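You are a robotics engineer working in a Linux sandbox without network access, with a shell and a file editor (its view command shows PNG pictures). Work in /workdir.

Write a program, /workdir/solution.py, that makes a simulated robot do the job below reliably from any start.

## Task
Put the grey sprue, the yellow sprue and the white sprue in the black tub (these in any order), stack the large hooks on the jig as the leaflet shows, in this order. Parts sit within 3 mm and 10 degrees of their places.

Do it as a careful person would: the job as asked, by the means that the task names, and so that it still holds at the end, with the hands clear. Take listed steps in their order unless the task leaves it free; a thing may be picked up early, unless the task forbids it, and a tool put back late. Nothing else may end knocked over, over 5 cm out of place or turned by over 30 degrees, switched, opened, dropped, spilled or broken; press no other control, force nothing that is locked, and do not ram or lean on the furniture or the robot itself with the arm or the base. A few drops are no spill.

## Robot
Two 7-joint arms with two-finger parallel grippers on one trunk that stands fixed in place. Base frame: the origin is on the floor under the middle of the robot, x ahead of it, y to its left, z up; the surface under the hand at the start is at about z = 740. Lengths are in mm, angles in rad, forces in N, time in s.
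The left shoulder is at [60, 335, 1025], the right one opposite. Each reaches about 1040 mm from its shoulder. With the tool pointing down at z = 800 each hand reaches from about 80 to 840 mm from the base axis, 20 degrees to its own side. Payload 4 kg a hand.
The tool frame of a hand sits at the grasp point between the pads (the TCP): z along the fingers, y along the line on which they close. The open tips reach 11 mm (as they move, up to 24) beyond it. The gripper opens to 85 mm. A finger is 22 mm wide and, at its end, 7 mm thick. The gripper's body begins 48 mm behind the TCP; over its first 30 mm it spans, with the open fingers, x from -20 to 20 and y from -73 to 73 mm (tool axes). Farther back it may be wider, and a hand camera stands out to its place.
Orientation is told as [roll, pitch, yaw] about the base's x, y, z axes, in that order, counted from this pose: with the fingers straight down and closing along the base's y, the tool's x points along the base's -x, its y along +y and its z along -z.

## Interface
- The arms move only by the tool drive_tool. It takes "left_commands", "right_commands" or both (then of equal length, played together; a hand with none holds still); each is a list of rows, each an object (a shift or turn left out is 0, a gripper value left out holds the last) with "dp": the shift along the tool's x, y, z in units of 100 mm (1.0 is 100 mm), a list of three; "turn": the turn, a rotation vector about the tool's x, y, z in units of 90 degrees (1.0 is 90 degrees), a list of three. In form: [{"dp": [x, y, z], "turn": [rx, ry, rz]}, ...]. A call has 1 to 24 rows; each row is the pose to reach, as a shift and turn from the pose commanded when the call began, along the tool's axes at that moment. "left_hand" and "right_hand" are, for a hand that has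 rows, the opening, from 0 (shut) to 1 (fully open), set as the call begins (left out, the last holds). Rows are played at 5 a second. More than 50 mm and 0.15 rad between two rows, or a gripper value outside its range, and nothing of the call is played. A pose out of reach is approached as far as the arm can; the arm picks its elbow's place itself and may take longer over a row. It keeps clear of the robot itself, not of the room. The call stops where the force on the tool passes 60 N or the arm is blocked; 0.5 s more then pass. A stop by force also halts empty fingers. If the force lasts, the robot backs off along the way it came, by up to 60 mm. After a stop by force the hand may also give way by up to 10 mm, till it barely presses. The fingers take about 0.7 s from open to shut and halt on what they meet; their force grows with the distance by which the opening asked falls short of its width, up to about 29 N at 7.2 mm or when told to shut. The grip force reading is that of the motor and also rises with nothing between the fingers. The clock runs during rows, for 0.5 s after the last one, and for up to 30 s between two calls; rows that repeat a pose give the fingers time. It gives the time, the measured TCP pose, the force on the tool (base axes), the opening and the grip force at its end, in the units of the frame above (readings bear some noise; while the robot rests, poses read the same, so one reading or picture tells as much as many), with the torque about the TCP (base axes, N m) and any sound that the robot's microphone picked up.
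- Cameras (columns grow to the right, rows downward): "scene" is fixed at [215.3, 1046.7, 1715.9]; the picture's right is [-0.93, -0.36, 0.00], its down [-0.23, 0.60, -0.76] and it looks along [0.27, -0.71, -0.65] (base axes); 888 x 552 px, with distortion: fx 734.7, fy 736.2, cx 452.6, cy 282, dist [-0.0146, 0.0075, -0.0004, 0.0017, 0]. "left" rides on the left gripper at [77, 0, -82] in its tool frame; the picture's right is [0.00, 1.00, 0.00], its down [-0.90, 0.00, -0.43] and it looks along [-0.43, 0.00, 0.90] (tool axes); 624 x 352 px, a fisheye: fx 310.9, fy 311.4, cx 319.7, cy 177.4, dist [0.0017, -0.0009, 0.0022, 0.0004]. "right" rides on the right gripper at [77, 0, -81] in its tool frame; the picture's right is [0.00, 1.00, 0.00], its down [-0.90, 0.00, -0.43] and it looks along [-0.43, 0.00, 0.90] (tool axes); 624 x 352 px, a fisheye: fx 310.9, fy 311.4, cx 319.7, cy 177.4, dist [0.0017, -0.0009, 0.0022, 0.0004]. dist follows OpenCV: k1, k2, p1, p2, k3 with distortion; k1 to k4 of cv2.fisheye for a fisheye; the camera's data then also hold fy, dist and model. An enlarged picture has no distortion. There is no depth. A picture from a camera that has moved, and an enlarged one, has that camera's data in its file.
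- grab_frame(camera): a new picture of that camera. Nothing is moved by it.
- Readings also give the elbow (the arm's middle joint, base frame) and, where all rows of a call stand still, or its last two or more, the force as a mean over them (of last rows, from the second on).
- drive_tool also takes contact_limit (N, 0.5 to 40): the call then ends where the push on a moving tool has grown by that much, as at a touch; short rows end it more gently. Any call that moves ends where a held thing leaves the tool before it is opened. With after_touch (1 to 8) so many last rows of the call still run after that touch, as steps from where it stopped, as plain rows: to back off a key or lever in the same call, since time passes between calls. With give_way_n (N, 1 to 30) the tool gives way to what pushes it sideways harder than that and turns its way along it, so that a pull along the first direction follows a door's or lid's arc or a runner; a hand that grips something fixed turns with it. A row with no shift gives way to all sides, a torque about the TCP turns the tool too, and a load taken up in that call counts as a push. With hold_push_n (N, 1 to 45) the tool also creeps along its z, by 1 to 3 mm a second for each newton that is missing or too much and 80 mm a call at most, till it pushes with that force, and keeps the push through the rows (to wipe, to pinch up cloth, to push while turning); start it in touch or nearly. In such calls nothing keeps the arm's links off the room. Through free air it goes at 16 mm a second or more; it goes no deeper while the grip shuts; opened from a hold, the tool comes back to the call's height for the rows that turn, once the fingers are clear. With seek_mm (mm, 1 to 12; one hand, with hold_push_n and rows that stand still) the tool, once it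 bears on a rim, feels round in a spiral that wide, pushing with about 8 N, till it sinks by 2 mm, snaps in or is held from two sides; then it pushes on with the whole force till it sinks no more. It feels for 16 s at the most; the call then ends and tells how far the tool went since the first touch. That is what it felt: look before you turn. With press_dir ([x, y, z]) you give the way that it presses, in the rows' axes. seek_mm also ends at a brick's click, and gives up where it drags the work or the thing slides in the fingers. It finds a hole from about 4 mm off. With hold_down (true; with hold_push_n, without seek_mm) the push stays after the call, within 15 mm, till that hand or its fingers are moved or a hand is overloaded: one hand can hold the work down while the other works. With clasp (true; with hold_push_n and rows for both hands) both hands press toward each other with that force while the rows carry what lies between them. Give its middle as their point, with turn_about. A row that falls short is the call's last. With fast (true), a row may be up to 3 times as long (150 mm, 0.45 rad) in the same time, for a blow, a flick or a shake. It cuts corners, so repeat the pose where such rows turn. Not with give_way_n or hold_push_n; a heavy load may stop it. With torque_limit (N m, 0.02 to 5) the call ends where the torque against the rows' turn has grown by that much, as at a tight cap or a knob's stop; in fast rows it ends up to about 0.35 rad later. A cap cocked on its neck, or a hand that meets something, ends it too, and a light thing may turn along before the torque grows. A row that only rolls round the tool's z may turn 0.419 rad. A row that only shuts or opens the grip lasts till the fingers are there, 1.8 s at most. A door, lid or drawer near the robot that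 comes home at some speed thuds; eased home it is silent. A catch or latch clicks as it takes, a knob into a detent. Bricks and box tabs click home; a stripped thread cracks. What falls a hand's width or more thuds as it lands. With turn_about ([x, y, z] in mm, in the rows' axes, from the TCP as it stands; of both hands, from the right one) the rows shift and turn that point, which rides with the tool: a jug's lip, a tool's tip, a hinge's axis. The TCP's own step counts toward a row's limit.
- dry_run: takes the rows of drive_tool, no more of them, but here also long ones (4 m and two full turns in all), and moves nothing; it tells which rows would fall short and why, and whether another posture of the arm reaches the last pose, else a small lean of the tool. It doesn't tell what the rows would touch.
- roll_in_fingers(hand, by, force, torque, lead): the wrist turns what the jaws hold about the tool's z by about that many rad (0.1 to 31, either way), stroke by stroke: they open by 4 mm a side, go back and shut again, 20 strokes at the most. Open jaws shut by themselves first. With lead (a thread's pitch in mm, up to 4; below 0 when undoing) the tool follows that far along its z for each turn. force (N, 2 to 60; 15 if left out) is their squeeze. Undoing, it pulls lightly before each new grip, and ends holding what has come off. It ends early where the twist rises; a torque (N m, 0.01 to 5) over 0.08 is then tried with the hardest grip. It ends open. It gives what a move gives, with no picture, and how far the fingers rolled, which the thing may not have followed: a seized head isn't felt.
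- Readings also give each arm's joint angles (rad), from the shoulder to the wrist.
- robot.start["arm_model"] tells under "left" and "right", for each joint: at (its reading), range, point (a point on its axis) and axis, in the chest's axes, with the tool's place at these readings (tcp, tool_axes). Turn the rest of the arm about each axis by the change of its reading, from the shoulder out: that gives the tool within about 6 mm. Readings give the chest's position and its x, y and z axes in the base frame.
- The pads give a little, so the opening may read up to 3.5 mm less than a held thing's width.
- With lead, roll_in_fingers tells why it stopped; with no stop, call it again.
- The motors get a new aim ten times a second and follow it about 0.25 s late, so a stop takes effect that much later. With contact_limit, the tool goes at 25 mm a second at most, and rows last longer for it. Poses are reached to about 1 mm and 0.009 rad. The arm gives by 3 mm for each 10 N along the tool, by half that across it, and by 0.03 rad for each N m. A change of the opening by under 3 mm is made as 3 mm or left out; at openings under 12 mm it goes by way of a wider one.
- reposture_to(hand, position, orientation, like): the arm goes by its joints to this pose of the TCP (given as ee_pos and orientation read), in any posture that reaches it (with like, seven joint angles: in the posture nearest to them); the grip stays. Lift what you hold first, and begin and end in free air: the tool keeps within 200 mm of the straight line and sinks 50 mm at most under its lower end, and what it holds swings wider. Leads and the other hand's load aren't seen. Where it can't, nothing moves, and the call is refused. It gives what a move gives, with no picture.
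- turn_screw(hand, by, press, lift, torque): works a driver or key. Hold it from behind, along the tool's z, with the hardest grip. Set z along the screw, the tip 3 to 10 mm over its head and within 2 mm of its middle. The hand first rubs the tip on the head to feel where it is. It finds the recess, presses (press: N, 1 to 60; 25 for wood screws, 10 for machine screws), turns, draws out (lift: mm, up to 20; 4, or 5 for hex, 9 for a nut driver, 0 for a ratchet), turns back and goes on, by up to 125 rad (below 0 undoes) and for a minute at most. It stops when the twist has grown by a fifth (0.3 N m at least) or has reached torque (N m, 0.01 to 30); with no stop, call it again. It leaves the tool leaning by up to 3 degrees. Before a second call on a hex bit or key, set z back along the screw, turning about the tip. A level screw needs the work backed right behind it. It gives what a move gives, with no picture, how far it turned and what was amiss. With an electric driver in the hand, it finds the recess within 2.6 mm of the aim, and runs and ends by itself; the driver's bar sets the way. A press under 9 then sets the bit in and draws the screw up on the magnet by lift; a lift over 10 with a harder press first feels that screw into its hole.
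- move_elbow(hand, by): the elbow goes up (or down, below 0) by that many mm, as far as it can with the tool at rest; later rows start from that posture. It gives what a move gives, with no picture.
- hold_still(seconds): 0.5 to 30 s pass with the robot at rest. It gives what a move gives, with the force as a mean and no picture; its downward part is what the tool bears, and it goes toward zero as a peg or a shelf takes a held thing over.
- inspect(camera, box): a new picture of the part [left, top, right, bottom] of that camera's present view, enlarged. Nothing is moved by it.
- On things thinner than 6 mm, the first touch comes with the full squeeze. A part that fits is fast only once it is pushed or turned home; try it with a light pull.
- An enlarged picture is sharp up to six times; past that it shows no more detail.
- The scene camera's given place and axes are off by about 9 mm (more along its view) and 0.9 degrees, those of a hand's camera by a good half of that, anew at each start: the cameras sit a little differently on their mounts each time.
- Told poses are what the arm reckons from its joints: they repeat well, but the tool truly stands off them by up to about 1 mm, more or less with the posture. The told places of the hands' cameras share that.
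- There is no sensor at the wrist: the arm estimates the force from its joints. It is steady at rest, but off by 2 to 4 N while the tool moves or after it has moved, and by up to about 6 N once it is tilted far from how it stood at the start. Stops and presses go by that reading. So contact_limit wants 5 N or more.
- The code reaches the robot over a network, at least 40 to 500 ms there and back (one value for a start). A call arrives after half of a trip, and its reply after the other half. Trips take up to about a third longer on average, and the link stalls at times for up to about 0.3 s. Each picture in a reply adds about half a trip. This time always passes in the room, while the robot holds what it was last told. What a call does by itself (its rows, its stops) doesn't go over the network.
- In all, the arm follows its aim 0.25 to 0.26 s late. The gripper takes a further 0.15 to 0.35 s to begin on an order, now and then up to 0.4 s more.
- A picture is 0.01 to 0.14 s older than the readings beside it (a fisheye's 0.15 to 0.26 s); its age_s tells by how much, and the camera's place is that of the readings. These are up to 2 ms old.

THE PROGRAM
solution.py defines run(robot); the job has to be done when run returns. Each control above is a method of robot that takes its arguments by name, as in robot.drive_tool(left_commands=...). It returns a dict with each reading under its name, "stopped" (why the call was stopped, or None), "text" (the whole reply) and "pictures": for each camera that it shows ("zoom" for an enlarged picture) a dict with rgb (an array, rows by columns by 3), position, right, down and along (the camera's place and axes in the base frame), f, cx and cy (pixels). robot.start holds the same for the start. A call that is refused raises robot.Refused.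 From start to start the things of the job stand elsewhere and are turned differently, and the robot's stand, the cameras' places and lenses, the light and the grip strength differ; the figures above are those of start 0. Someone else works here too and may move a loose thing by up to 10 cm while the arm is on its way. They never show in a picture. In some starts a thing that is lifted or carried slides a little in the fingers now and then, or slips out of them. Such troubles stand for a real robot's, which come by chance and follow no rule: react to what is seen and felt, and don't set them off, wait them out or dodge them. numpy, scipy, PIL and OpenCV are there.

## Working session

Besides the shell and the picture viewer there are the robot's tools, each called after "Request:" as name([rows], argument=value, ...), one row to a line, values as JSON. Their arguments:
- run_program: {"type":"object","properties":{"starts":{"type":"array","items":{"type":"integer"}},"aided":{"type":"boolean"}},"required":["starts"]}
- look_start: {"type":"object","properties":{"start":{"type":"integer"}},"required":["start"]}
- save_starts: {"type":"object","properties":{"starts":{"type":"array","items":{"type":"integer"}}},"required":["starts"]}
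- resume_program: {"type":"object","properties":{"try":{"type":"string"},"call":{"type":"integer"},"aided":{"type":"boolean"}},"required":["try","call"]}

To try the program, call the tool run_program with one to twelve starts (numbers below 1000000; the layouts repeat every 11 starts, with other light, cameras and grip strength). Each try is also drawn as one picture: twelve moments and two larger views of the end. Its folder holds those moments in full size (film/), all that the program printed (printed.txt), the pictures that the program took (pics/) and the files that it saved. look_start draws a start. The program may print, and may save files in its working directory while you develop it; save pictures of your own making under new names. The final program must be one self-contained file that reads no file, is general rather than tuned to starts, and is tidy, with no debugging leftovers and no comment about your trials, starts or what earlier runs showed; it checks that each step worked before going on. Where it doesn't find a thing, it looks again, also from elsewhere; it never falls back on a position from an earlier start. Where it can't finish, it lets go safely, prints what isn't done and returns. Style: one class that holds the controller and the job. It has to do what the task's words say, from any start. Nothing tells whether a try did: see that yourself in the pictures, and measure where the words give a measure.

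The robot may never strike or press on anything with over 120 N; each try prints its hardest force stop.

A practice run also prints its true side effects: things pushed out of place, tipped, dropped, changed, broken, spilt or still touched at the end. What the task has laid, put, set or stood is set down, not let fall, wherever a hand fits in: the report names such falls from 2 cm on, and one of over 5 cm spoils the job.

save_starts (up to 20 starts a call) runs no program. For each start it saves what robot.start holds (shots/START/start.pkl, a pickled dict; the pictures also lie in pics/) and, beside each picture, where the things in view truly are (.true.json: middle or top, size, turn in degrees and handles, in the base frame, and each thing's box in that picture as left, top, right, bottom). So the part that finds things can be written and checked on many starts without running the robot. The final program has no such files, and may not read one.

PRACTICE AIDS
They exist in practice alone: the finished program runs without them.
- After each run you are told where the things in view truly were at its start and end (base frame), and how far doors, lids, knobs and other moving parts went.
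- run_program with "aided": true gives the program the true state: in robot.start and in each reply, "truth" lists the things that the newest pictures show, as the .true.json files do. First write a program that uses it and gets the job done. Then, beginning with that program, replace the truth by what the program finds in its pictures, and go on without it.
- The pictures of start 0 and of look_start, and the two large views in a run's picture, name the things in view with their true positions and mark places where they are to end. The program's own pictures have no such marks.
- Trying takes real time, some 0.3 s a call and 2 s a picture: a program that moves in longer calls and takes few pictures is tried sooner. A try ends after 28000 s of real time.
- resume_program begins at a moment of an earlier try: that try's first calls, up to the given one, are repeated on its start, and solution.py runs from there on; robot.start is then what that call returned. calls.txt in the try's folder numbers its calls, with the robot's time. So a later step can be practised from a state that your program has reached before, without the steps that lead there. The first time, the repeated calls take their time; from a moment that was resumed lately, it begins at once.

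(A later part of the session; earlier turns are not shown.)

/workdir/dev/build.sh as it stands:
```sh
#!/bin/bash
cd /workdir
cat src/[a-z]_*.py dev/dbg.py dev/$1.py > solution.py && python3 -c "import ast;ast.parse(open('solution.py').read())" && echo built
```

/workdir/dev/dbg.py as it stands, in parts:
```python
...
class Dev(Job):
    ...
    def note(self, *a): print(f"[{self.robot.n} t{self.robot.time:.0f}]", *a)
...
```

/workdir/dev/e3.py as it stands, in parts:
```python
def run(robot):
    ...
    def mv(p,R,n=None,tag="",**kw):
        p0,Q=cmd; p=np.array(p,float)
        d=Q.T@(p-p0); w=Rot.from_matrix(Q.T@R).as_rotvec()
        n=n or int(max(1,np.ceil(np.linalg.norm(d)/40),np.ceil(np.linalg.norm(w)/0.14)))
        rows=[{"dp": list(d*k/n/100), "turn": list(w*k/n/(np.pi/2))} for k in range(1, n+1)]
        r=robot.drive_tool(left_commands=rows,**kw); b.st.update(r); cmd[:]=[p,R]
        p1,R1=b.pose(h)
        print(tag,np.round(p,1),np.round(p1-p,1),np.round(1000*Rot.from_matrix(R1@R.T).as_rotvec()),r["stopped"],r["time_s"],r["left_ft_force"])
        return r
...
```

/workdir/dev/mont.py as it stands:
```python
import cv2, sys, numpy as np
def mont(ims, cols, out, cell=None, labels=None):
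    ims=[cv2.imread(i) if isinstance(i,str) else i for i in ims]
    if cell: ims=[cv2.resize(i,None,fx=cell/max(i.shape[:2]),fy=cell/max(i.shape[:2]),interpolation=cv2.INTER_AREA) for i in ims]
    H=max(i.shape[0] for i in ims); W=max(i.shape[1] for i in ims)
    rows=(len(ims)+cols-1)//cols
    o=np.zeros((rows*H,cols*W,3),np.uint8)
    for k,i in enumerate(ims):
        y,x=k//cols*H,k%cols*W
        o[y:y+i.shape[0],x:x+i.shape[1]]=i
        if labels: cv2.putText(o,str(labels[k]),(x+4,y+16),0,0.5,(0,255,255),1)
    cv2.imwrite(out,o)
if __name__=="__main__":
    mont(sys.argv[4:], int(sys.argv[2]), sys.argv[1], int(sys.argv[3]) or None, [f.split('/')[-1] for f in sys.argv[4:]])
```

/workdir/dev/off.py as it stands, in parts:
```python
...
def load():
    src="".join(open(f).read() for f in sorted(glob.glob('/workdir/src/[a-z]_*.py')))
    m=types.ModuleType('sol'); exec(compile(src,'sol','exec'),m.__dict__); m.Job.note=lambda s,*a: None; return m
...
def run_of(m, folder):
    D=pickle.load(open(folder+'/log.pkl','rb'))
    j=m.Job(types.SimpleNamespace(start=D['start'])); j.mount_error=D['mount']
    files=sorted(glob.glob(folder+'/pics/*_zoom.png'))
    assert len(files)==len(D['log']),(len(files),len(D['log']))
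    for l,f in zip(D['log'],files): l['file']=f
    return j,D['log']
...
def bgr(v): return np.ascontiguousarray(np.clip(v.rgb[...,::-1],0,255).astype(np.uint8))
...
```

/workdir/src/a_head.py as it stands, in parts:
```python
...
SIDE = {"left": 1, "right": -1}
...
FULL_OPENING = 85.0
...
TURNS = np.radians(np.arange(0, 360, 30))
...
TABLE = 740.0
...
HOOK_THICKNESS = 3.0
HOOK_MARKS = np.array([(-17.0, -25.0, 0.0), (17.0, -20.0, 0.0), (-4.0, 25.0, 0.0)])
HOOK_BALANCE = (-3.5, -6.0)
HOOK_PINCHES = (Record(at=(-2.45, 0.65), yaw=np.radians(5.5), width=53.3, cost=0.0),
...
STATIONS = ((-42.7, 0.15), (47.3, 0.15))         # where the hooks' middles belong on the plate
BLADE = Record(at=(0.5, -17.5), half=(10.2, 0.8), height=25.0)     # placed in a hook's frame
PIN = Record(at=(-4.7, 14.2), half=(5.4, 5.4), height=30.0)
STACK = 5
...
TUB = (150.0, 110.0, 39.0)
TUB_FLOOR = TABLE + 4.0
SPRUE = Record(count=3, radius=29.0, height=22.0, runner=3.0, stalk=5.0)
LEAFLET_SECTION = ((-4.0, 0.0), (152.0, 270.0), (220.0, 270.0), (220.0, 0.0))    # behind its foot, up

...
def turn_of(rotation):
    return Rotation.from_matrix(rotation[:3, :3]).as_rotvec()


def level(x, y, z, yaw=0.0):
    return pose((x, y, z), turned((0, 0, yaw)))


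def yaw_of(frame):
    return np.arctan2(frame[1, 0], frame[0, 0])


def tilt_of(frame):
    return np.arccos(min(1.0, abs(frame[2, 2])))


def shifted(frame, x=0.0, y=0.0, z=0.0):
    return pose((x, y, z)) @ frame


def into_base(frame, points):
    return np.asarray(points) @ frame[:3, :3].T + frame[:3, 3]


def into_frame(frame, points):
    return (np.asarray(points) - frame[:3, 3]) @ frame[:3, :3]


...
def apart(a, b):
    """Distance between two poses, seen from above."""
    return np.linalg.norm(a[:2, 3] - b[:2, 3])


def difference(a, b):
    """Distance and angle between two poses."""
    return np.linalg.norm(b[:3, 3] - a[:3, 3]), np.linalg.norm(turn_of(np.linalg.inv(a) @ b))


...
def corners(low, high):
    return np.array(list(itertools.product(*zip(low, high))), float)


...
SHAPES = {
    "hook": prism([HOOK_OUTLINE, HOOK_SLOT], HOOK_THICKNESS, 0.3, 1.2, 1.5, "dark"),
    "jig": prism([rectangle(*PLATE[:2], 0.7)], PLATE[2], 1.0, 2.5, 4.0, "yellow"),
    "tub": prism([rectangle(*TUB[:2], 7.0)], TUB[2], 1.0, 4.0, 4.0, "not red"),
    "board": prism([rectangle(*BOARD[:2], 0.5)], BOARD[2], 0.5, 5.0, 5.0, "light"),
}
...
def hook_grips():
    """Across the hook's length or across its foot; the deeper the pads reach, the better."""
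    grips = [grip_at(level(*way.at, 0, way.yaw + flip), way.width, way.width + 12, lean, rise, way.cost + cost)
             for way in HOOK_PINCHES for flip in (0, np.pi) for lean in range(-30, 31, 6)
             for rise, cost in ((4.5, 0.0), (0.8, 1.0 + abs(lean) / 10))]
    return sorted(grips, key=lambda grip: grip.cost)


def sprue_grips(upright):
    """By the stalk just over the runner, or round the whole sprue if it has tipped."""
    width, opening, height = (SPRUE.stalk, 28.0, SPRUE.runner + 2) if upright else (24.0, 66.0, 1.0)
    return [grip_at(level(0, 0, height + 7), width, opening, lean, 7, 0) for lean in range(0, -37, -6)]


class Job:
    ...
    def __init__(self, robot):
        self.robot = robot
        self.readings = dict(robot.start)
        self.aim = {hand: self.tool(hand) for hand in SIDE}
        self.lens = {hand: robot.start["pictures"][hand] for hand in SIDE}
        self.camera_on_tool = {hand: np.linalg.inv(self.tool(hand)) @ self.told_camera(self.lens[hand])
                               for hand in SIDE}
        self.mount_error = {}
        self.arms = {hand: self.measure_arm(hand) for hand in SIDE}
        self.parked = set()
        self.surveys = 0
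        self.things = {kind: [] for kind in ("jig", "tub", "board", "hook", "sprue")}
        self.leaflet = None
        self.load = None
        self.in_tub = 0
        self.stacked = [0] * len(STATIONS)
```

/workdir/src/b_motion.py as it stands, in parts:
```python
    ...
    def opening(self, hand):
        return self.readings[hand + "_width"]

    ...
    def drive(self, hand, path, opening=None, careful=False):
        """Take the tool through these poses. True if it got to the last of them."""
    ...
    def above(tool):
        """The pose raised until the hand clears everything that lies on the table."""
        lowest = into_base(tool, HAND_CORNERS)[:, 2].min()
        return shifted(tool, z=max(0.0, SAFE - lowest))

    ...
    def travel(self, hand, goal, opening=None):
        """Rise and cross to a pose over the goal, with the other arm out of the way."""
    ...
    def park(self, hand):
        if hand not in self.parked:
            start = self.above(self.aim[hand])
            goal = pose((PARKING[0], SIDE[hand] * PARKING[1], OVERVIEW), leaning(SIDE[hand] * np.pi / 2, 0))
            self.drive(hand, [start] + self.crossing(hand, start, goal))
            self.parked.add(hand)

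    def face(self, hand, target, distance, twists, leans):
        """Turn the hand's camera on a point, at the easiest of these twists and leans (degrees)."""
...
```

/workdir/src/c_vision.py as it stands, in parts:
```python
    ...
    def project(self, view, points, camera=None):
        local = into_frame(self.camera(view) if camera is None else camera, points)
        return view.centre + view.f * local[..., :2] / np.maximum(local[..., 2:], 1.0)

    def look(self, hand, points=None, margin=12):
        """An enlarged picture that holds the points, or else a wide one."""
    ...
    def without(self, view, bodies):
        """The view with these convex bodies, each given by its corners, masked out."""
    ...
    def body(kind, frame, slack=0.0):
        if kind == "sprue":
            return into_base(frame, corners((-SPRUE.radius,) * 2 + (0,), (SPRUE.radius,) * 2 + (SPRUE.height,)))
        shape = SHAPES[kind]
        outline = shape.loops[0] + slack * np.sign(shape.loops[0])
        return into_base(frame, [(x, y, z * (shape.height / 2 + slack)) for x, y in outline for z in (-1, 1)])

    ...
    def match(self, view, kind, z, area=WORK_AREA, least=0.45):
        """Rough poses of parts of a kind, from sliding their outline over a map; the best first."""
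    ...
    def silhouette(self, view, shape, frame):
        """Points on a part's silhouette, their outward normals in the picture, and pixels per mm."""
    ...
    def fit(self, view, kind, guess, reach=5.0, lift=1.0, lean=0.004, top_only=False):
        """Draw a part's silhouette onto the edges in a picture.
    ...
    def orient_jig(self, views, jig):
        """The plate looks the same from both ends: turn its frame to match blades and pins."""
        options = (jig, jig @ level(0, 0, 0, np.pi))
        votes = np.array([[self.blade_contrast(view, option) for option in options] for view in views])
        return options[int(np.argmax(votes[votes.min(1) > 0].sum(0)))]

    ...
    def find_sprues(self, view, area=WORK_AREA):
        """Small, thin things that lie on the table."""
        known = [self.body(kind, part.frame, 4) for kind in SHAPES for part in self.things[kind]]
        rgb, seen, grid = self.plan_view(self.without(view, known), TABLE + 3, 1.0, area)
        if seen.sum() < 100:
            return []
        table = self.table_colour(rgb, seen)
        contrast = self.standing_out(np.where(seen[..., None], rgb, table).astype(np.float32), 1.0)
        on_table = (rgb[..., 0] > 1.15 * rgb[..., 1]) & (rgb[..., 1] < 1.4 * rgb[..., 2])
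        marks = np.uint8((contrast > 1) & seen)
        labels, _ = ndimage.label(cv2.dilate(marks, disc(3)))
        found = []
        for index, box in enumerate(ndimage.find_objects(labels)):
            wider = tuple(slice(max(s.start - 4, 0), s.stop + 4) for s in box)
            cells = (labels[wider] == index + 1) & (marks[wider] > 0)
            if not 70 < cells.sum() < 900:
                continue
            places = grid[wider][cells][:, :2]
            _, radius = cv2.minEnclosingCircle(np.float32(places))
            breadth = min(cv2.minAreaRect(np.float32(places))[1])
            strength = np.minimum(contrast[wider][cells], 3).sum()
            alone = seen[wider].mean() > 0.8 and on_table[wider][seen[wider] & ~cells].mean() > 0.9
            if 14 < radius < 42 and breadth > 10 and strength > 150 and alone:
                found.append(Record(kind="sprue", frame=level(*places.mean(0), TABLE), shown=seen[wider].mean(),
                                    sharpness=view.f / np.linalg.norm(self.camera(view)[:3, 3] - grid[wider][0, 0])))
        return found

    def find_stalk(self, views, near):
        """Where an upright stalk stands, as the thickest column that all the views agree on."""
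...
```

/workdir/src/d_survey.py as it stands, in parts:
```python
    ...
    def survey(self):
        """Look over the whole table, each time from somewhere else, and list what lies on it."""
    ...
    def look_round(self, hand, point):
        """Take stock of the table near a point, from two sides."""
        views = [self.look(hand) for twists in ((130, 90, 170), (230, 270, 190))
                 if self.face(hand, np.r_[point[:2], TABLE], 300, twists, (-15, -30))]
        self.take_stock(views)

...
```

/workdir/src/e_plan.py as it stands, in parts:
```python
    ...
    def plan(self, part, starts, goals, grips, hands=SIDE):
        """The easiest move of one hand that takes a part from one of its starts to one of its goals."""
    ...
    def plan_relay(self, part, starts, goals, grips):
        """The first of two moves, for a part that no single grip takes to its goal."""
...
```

```bash
cd /workdir; sed -i 's/HOOK_BALANCE = (-3.5, -6.0)/HOOK_BALANCE = (-3.9, -5.0)/' src/a_head.py; sed -i 's/alone = seen\[wider\].mean() > 0.8 /alone = seen[wider].mean() > 0.9 /' src/c_vision.py
cat > src/f_job.py <<'EOF'

    # ------------------------------------------------------------------ picking up and setting down

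    def holding(self, hand):
        return 1.5 < self.opening(hand) < self.load.grip.opening - 3

    def lower(self, hand, tool, opening=None):
        """Come straight down to a pose, feeling for the last part. Tells by how much it stopped short."""
        if self.aim[hand][2, 3] > tool[2, 3] + 16:
            over = shifted(tool, z=self.aim[hand][2, 3] - tool[2, 3])
            self.drive(hand, [over, shifted(tool, z=min(over[2, 3] - tool[2, 3], 30))], opening)
        self.drive(hand, [tool], careful=True)
        return self.tool(hand)[2, 3] - tool[2, 3]

    def rise(self, hand):
        return self.drive(hand, [self.above(self.aim[hand])])

    def pick(self, move):
        """Take hold of a part and lift it. True if it is in the hand."""
        hand, grip = move.hand, move.grip
        tool = move.start @ grip.tool
        if difference(self.aim[hand], self.above(tool))[1] > 0.2 or apart(self.aim[hand], tool) > 30:
            self.travel(hand, tool, grip.opening)
        short = self.lower(hand, tool, grip.opening)
        if short < 2.5:
            self.grip(hand, 0)
            self.load = Record(part=move.part, grip=grip, in_hand=np.linalg.inv(self.tool(hand)) @ move.start)
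            self.note("picked", hand, "short", round(short, 2), "width", self.opening(hand), "of", grip.width, "err", (self.tool(hand) - tool)[:3, 3].round(2))
            if self.holding(hand) and self.rise(hand) and self.holding(hand):
                self.things[move.part.kind] = [p for p in self.things[move.part.kind] if p is not move.part]
                return True
            self.release(hand)
        self.note("pick failed", short)
        self.rise(hand)
        return False

    def release(self, hand):
        self.grip(hand, max(self.load.grip.opening, self.opening(hand) + 10))
        self.load = None
        self.rise(hand)

    def carry(self, hand, frame):
        """Bring the load over a place. True if it is still in the hand there."""
        for _ in range(2):
            arrived = self.travel(hand, frame @ np.linalg.inv(self.load.in_hand))
            if arrived or not self.holding(hand):
                break
        return self.holding(hand)

    def set_down(self, hand, frame):
        """Lower the load until it stands, and let go."""
        tool = frame @ np.linalg.inv(self.load.in_hand)
        short = self.lower(hand, shifted(tool, z=0.3))
        self.note("set down short", round(short, 2))
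        self.release(hand)

    def relay(self, move):
        """Leave the load where another grip can take it on."""
        if self.carry(move.hand, move.goal):
            self.set_down(move.hand, move.goal)
            move.part.frame = move.goal
            self.things[move.part.kind].insert(0, move.part)
        else:
            self.search(move.hand)

    def search(self, hand):
        """Look for a part that is not where it should be."""
        self.note("SEARCH")
        if self.load:
            self.release(hand)
        self.look_round(hand, self.tool(hand)[:3, 3])

    # ------------------------------------------------------------------ sprues

    def plan_sprue(self, sprue, upright=True, hands=SIDE):
        tub = self.things["tub"][0].frame
        spot = into_base(tub, (*TUB_SPOTS[self.in_tub % len(TUB_SPOTS)], 0))
        starts = [sprue.frame @ level(0, 0, 0, yaw) for yaw in TURNS]
        goals = [level(*spot[:2], TUB_FLOOR, yaw) for yaw in TURNS]
        move = self.plan(sprue, starts, goals, sprue_grips(upright), hands)
        return move if move.cost < np.inf else self.plan_relay(sprue, starts, goals, sprue_grips(upright))

    def move_sprue(self):
        """Take one sprue to the tub, or nearer to it."""
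        move = min(map(self.plan_sprue, self.things["sprue"]), key=lambda move: move.cost)
        if move.cost == np.inf:
            raise RuntimeError("a sprue is out of reach")
        hand, sprue = move.hand, move.part
        point = sprue.frame[:3, 3] + (0, 0, SPRUE.height / 2)
        around = point + corners((-45, -45, -10), (45, 45, 10))
        views = [self.look(hand, around) for twists in ((120, 90, 150), (220, 250, 190))
                 if self.face(hand, point, 170, twists, (0, -15, -30))]
        stalk = self.find_stalk(views, point) if len(views) > 1 else None
        if stalk is None:
            return self.search(hand)
        sprue.frame = stalk
        move = self.plan_sprue(sprue)
        self.note("sprue", stalk[:2, 3].round(1), move.hand, move.relay, round(move.cost, 1))
        self.travel(move.hand, move.start @ move.grip.tool, move.grip.opening)
        if self.find_stalk(views + [self.look(move.hand, around)], point) is None or not self.pick(move):
            return self.search(move.hand)
        if move.relay:
            return self.relay(move)
        self.put_in_tub(move)

    def put_in_tub(self, move):
        hand = move.hand
        if not self.carry(hand, move.goal):
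            return self.search(hand)
        tub = self.things["tub"][0]
        seen = self.fit(self.look(hand, self.body("tub", tub.frame, 15)), "tub", tub.frame, 8.0)
        self.note("tub", seen.shown.round(2), seen.match.round(2), (seen.frame - tub.frame)[:3, 3].round(1))
        self.set_down(hand, move.goal)
        self.look(hand, self.body("tub", tub.frame, 15))
        self.in_tub += 1

    # ------------------------------------------------------------------ hooks

    def next_seat(self):
        station = int(np.argmin(self.stacked))
        return station, self.seat(station, self.stacked[station])

    def plan_hook(self, hooks):
        goals = [shifted(self.next_seat()[1], z=4.0)]
        move = min((self.plan(hook, [hook.frame], goals, self.grips) for hook in hooks), key=lambda move: move.cost)
        for hook in hooks:
            if move.cost == np.inf:
                move = self.plan_relay(hook, [hook.frame], goals, self.grips)
        if move.cost == np.inf:
            raise RuntimeError("a hook cannot be gripped where it lies")
        return move

    def move_hook(self):
        """Take one hook to the jig, or nearer to it."""
        move = self.plan_hook(self.things["hook"])
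        hand, hook = move.hand, move.part
        self.travel(hand, move.start @ move.grip.tool, FULL_OPENING)
        seen = self.fit(self.look(hand, self.body("hook", hook.frame, 15)), "hook", hook.frame, 4.0, 1.0, 0.03)
        self.note("hook", seen.frame[:3, 3].round(1), "moved", (seen.frame - hook.frame)[:3, 3].round(1), "tilt", np.degrees(tilt_of(seen.frame)).round(1), seen.shown.round(2))
        if seen.shown < 0.75:
            return self.search(hand)
        hook.frame = seen.frame if tilt_of(seen.frame) > 0.04 else level(*seen.frame[:3, 3], yaw_of(seen.frame))
        move = self.plan_hook([hook])
        self.note("plan", move.hand, move.relay, move.grip.width, np.degrees(np.arcsin(move.grip.tool[2, 0])).round(), round(move.cost, 1))
        if not self.pick(move):
            return self.search(move.hand)
        if move.relay:
            return self.relay(move)
        self.thread(move.hand)

    def sight_jig(self, hand):
        """Measure the held hook and the jig in one picture."""
        jig, tool = self.things["jig"][0], self.tool(hand)
        hook = tool @ self.load.in_hand
        view = self.look(hand, np.vstack([self.body("jig", jig.frame, 5), self.body("hook", hook, 5)]))
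        held = self.fit(view, "hook", hook, 3.0, 1.0, 0.05)
        plate = self.fit(self.without(view, [self.body("hook", held.frame, 1)]), "jig", jig.frame, 4.0)
        self.note("held", held.shown.round(2), (held.frame - hook)[:3, 3].round(2), np.degrees(turn_of(held.frame @ np.linalg.inv(hook))).round(1),
                  "plate", plate.shown.round(2), plate.match.round(2), plate.frame[:3, 3].round(2), np.degrees(yaw_of(plate.frame)).round(2))
        self.load.in_hand = np.linalg.inv(tool) @ held.frame
        jig.frame = plate.frame

    def thread(self, hand):
        """Lower the held hook over blade and pin and let it go on the stack."""
        station, seat = self.next_seat()
        if not self.carry(hand, seat):
            return self.search(hand)
        self.sight_jig(hand)
        for height in (PIN.height + 4, BLADE.height + 3):
            self.drive(hand, [shifted(self.seat(station, 0) @ np.linalg.inv(self.load.in_hand), z=height)])
            self.sight_jig(hand)
        station, seat = self.next_seat()
        tool = seat @ np.linalg.inv(self.load.in_hand)
        lowest = into_base(tool, self.load.grip.points)[:, 2].min()
        tool = shifted(tool, z=max(0.0, seat[2, 3] - HOOK_THICKNESS / 2 - lowest) + 1.0)
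        self.note("off", (self.tool(hand) - tool)[:3, 3].round(2))
        self.drive(hand, [shifted(tool, z=self.aim[hand][2, 3] - tool[2, 3]), tool], careful=True)
        self.note("threaded; off", (self.tool(hand) - tool)[:3, 3].round(2), self.readings[hand + "_ft_force"])
        self.release(hand)
        top = self.fit(self.look(hand, self.body("hook", seat, 15)), "hook", seat, 3.0, 3.0, 0.03, top_only=True)
        self.note("seated", top.shown.round(2), top.match.round(2), into_frame(seat, top.frame[:3, 3]).round(2), np.degrees(turn_of(np.linalg.inv(seat) @ top.frame)).round(1))
        self.stacked[station] += 1

    def study_jig(self):
        """Find the jig closely, and which way round it stands."""
        jig = self.things["jig"][0]
        hand = "left" if jig.frame[1, 3] > 0 else "right"
        views = [self.look(hand, self.body("jig", jig.frame, 20)) for twists in ((120, 90, 150), (220, 250, 190))
                 if self.face(hand, jig.frame[:3, 3], 230, twists, (0, -15, -30))]
        jig.frame = self.orient_jig(views, self.fit(views[-1], "jig", jig.frame).frame)

    # ------------------------------------------------------------------ the job

    def work(self):
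        self.survey()
        for _ in range(12):
            if self.in_tub < SPRUE.count:
                self.move_sprue() if self.things["sprue"] else self.survey()
        self.study_jig()
        for _ in range(30):
            if sum(self.stacked) < STACK * len(STATIONS):
                self.move_hook() if self.things["hook"] else self.survey()
        for hand in SIDE:
            self.park(hand)
EOF
python3 - <<'EOF'
s=open('/workdir/src/a_head.py').read()
s=s.replace("TUB_FLOOR = TABLE + 4.0\n","TUB_FLOOR = TABLE + 4.0\nTUB_SPOTS = ((-36.0, -12.0), (36.0, -12.0), (0.0, 15.0))\n")
s=s.replace("        self.load = None\n","        self.grips = hook_grips()\n        self.load = None\n")
open('/workdir/src/a_head.py','w').write(s)
EOF
cat > dev/x2.py <<'EOF'

def main(job):
    job.work()
EOF
dev/build.sh x2
```

```text
built
```

Request:
run_program(starts=[0], aided=true)

```text
start 0: the program ran to its end; ended at 526 s after 301 calls; force stops 0; side effects: none; picture: runs/010_start0/film.png
truly, at the start (base frame, mm): grey sprue middle [807.0, 214.0, 751.0], turned 92.0 degrees; black tub top [848.0, -240.0, 744.0], turned -121.0 degrees; yellow sprue middle [420.0, -29.0, 751.0], turned 178.0 degrees; white sprue middle [510.0, 103.0, 751.0], turned 168.0 degrees; counting jig middle [697.0, 26.0, 762.0], turned -47.0 degrees; large hook middle [599.0, 359.0, 753.0], turned -87.0 degrees; large hook middle [616.0, 275.0, 753.0], turned -149.0 degrees; large hook middle [631.0, 203.0, 753.0], turned 120.0 degrees; large hook middle [730.0, 227.0, 753.0], turned -73.0 degrees; large hook middle [689.0, 310.0, 753.0], turned 107.0 degrees; large hook middle [547.0, -122.0, 753.0], turned -14.0 degrees; large hook middle [545.0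, -204.0, 753.0], turned -6.0 degrees; large hook middle [546.0, -289.0, 753.0], turned -23.0 degrees; large hook middle [621.0, -136.0, 753.0], turned 158.0 degrees; large hook middle [630.0, -205.0, 753.0], turned 7.0 degrees; cooling board middle [584.0, -212.0, 746.0], turned -91.0 degrees
truly, at the end (base frame, mm): grey sprue middle [838.0, -239.0, 755.0], turned 30.0 degrees; black tub top [848.0, -240.0, 744.0], turned -121.0 degrees; yellow sprue middle [870.0, -210.0, 755.0], turned -120.0 degrees; white sprue middle [833.0, -274.0, 755.0], turned -102.0 degrees; counting jig middle [697.0, 26.0, 762.0], turned -47.0 degrees; large hook middle [649.0, 86.0, 755.0], turned -50.0 degrees; large hook middle [668.0, 56.0, 762.0], turned -46.0 degrees; large hook middle [668.0, 57.0, 759.0], turned -44.0 degrees; large hook middle [709.0, 6.0, 755.0], turned -66.0 degrees; large hook middle [648.0, 74.0, 758.0], turned -68.0 degrees; large hook middle [707.0, 19.0, 758.0], turned -49.0 degrees; large hook middle [706.0, 11.0, 761.0], turned -51.0 degrees; large hook middle [644.0, 81.0, 763.0], turned -58.0 degrees; large hook middle [730.0, -9.0, 759.0], turned -48.0 degrees; large hook middle [730.0, -9.0, 762.0], turned -47.0 degrees
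 plate 0.49 0.62 [687.32  35.7  744.82] -46.21
[245 t435] held 0.62 [-0.12 -0.14  0.58] [ 1.3 -1.1 -0.1] plate 0.5 0.63 [688.13  34.78 744.95] -46.25
[245 t435] off [-1.54  0.73 16.99]
[246] STOPPED stopped in row 2 (right hand): the force on the tool changed by as much as was asked; the commanded pose now lies on the row's line, as far along as the tool got
[246 t436] threaded; off [ 0.16  0.33 11.89] [1.1, 1.1, -0.3]
[249 t440] seated 0.11 0.21 [1.45 2.32 6.64] [-0.  -4.   3.8]
[251 t446] hook [ 620.9 -136.1  753.7] moved [1.8 0.4 0.8] tilt 0.9 0.99
[251 t446] plan right False 38.7 6.0 1.6
[254 t452] picked right short -0.06 width 38.4 of 38.7 err [ 0.58 -0.37  0.24]
[257 t458] held 0.74 [-0.85  0.4  -0.39] [ 0.8  0.5 -0.6] plate 0.47 0.6 [693.1   28.53 745.64] -46.32
[259 t460] held 0.75 [ 0.19 -0.25  0.13] [-0.2 -0.3  0.3] plate 0.68 0.87 [696.16  25.2  746.01] -46.31
[261 t461] held 0.79 [-0.12  0.05  0.12] [-0.1 -0.   0.1] plate 0.68 0.87 [696.06  25.15 745.86] -46.24
[261 t461] off [ 0.27  0.08 15.55]
[262 t463] threaded; off [0.47 0.18 0.15] [-1.1, 0.4, 0.3]
[265 t467] seated 0.36 0.75 [ 0.71 -0.04 -5.7 ] [-4.4 12.3 -0.4]
[268 t474] hook [615.7 275.4 753.7] moved [0.9 2.1 1.7] tilt 0.7 0.97
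[268 t474] plan left False 38.7 0.0 0.6
[272 t482] picked left short 0.73 width 38.4 of 38.7 err [-0.69 -0.11 -0.17]
[275 t487] held 0.68 [0.65 0.23 0.4 ] [-0.  -0.6  0.1] plate 0.65 0.81 [698.13  24.63 744.12] -47.12
[277 t489] held 0.69 [-0.22 -0.21 -0.19] [ 0.1 -0.1 -0.2] plate 0.65 0.83 [697.9   26.01 745.48] -46.98
[279 t490] held 0.69 [-0.28 -0.14 -0.09] [-0.   0.1  0.1] plate 0.64 0.84 [697.67  25.7  745.66] -46.97
[279 t490] off [-0.12 -0.1  11.76]
[280 t492] threaded; off [-0.32  0.3   0.56] [1.7, 0.0, 1.0]
[283 t495] seated 0.26 0.46 [-0.72  0.57 -3.72] [0.1 6.2 2.4]
[286 t504] hook [ 629.3 -204.8  753.9] moved [-1.8  1.7 -0.2] tilt 0.8 1.0
[286 t504] plan right False 38.7 12.0 1.4
[289 t510] picked right short -0.38 width 38.4 of 38.7 err [-0.21 -0.34 -0.08]
[292 t514] held 0.71 [-0.05  0.44 -0.15] [ 1.6 -0.8 -0.5] plate 0.69 0.88 [696.54  25.88 746.58] -46.22
[294 t515] held 0.64 [ 0.11 -0.11  0.35] [ 0.2 -0.1 -0.2] plate 0.69 0.88 [696.3   25.71 746.38] -46.24
[296 t516] held 0.61 [-0.27  0.39  0.12] [ 0.2  0.1 -0.1] plate 0.69 0.88 [696.21  25.94 746.36] -46.25
[296 t516] off [-0.23 -0.39 11.83]
[297 t518] threaded; off [-0.23 -0.09  0.23] [0.4, 0.6, -0.5]
[300 t522] seated 0.39 0.75 [ 1.31 -0.07 -5.11] [-3.9 12.7 -0.2]
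cpu 20 calls 301 time 526.2
```

```bash
cd /workdir; grep -v "hook \[\|plan " runs/010_start0/printed.txt | cut -c1-150 | head -64
```

```text
[10 t19] stock {'jig': 1, 'tub': 0, 'board': 2, 'hook': 10, 'sprue': 0}
[20 t37] calibrated right [ 0.81 -4.65 -4.47 -0.45  0.13  0.34] 5 15 0.38 [753.5 753.4 753.4 753.3] 0.37
[32 t60] calibrated left [-0.27 -0.6   7.93  0.85 -0.18 -0.4 ] 5 18 0.45 [753.4 753.6 753.9 753.7 752.9] 0.38
[41 t79] stock {'jig': 1, 'tub': 1, 'board': 2, 'hook': 10, 'sprue': 3}
[45 t94] stalk score 2.54
[45 t94] sprue [507.1  96.5] right False 1.2
[47 t97] stalk score 2.54
[50 t104] picked right short -0.23 width 5.1 of 5.0 err [ 0.    0.1  -0.03]
[53 t109] tub 0.76 1.0 [ 0.2 -0.2  1.7]
[55 t112] set down short 0.0
[62 t124] stalk score 2.58
[62 t124] sprue [419.2 -36. ] right False 1.6
[64 t127] stalk score 2.56
[67 t133] picked right short -0.39 width 4.8 of 5.0 err [ 0.11 -0.3  -0.39]
[70 t138] tub 0.56 0.95 [ 0.1 -1.   2.3]
[72 t142] set down short 0.4
[80 t157] stalk score 2.51
[80 t157] sprue [772.4 205.1] right False 4.5
[83 t168] stalk score 2.08
[86 t174] picked right short -0.7 width 0.0 of 5.0 err [ 0.15 -0.51 -0.7 ]
[88 t178] pick failed -0.7009869737806866
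[89 t179] SEARCH
[93 t182] stock {'jig': 1, 'tub': 1, 'board': 2, 'hook': 10, 'sprue': 1}
[98 t197] stalk score 2.27
[98 t197] sprue [797.6 214.1] left True 5.3
[100 t200] stalk score 1.85
[103 t207] picked left short 0.01 width 4.8 of 5.0 err [0.15 0.53 0.21]
[107 t216] set down short 0.0
[114 t231] stalk score 2.28
[114 t231] sprue [459.2  -0.8] right False 1.2
[116 t234] stalk score 2.26
[119 t241] picked right short -0.33 width 4.8 of 5.0 err [ 0.07 -0.13 -0.13]
[122 t246] tub 0.73 1.0 [-0.1 -0.4  1.9]
[124 t249] set down short -0.2
[137 t276] picked left short 0.42 width 53.1 of 53.3 err [0.3  0.32 0.82]
[140 t280] held 0.77 [0.61 0.82 0.14] [ 1.2 -0.3 -0.2] plate 0.42 1.0 [687.81  37.75 746.87] -47.04
[142 t281] held 0.77 [-0.03 -0.51  0.4 ] [ 0.1 -0.  -0. ] plate 0.4 1.0 [686.81  38.43 746.79] -47.0
[144 t283] held 0.76 [-0.09  0.08  0.01] [-0.6 -0.9  0.1] plate 0.38 1.0 [686.14  39.02 746.73] -47.02
[144 t283] off [ 0.83 -0.39 24.92]
[145] STOPPED stopped in row 2 (left hand): the force on the tool changed by as much as was asked; the commanded pose now lies on the row's line, as f
[145 t284] threaded; off [-0.87  0.61 19.72] [1.1, -0.7, 2.4]
[148 t288] seated 0.24 0.46 [ 1.31  1.71 -0.99] [ 1.5 -0.9 -2.7]
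[153 t296] picked left short 0.57 width 53.1 of 53.3 err [ 0.63 -0.29  0.57]
[156 t300] held 0.79 [0.54 0.38 0.06] [ 0.4 -0.3 -0.1] plate 0.32 0.67 [689.32  36.41 747.  ] -47.02
[158 t302] held 0.77 [-0.01  0.01 -0.15] [ 0.  -0.1 -0. ] plate 0.25 0.61 [686.66  39.55 746.73] -47.01
[160 t303] held 0.78 [ 0.08  0.23 -0.02] [ 0.1 -0.   0.1] plate 0.23 0.59 [683.96  42.46 746.48] -47.01
[160 t303] off [ 3.11 -2.86 24.97]
[161] STOPPED stopped in row 2 (left hand): the force on the tool changed by as much as was asked; the commanded pose now lies on the row's line, as f
[161 t305] threaded; off [ 0.31  0.54 18.87] [1.4, 0.6, 0.1]
[164 t308] seated 0.05 0.09 [-1.01  3.08 -0.62] [-0.   0.1 -4. ]
[169 t320] picked left short -0.31 width 53.1 of 53.3 err [-0.43 -0.47 -0.01]
[172 t326] held 0.72 [0.45 0.41 0.34] [ 0.9 -0.7  0.1] plate 0.44 1.0 [688.7   36.04 746.99] -46.98
[174 t328] held 0.72 [ 0.39 -0.02 -0.  ] [-0.1 -0.3 -0.5] plate 0.39 1.0 [688.16  37.01 746.91] -47.03
[176 t329] held 0.7 [-0.42  0.03  0.14] [-0.4 -0.4  0.2] plate 0.38 1.0 [685.31  39.6  746.68] -47.02
[176 t329] off [ 3.12 -3.24 21.41]
[177] STOPPED stopped in row 2 (left hand): the force on the tool changed by as much as was asked; the commanded pose now lies on the row's line, as f
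[177 t331] threaded; off [-0.08  0.86 15.21] [-0.2, -0.5, 0.9]
[180 t334] seated 0.09 0.17 [-0.36 -0.25  0.11] [ 0.2  1.8 -2.2]
[186 t348] picked right short 0.02 width 38.4 of 38.7 err [ 0.24 -0.34  0.12]
[189 t352] held 0.78 [ 0.   -0.18  0.09] [ 0.5 -0.5 -0. ] plate 0.42 0.53 [677.74  44.51 746.06] -46.3
[191 t353] held 0.8 [ 0.15  0.15 -0.4 ] [-0.1  0.4 -0.1] plate 0.41 0.52 [675.11  47.43 745.66] -46.26
[193 t354] held 0.76 [ 0.09  0.26 -0.04] [-0.1 -0.1  0. ] plate 0.41 0.52 [675.47  47.47 745.09] -46.29
[193 t354] off [-0.79 -0.06 21.57]
[194] STOPPED stopped in row 2 (right hand): the force on the tool changed by as much as was asked; the commanded pose now lies on the row's line, as 
```

```bash
cd /workdir/dev; cat > t7.py <<'EOF'
from off import *
m=load(); j,L=run_of(m,sys.argv[1]); tag=sys.argv[2]; a,b,c=[int(x) for x in sys.argv[3:6]]
S=[l for l in L if l['tag'] in tag.split(',')][a:b:c]
mont([l['file'] for l in S],4,'/tmp/a.png',int(sys.argv[6]) if len(sys.argv)>6 else 360,[l['call'] for l in S])
EOF
python3 t7.py ../runs/010_start0 sight_jig 0 24 3
```

```text
(no output)
```

View /tmp/a.png

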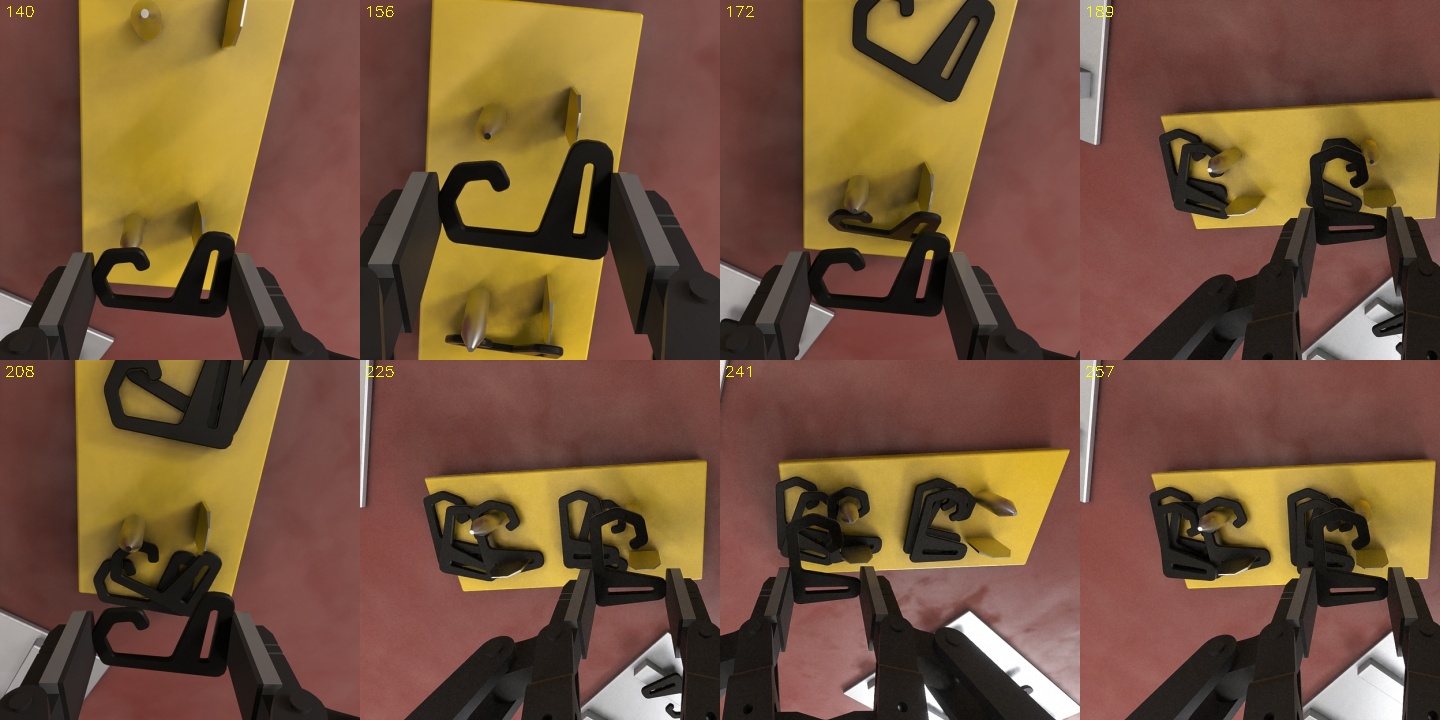

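```bash
cd /workdir/dev; cat > t8.py <<'EOF'
from off import *
m=load(); j,L=run_of(m,'../runs/010_start0')
f=m.level(697,26,747,np.radians(-47))
ims=[]
for l in L:
    if l['tag']=='study_jig' or (l['tag']=='<listcomp>' and 124<l['call']<135) or l['call'] in (140,144):
        v=view(j,l); r=j.fit(v,'jig',f,4.0); print(l['call'],l['tag'],r.frame[:3,3].round(2),r.shown)
        im=bgr(v)
        for fr,c in ((f,(0,255,0)),(r.frame,(255,0,0))):
            p=j.silhouette(v,m.SHAPES['jig'],fr)[0]
            for q in j.project(v,p): cv2.circle(im,(int(q[0]),int(q[1])),1,c,-1)
        im[v.free==0]//=2; ims.append(im)
mont(ims,4,'/tmp/a.png',360)
EOF
python3 t8.py
```

```text
130 study_jig [696.94  27.66 747.57] 0.9903846153846154
132 study_jig [697.24  27.4  748.21] 1.0
140 sight_jig [697.52  27.28 746.82] 0.5240384615384616
144 sight_jig [697.27  27.03 746.68] 0.46634615384615385
```

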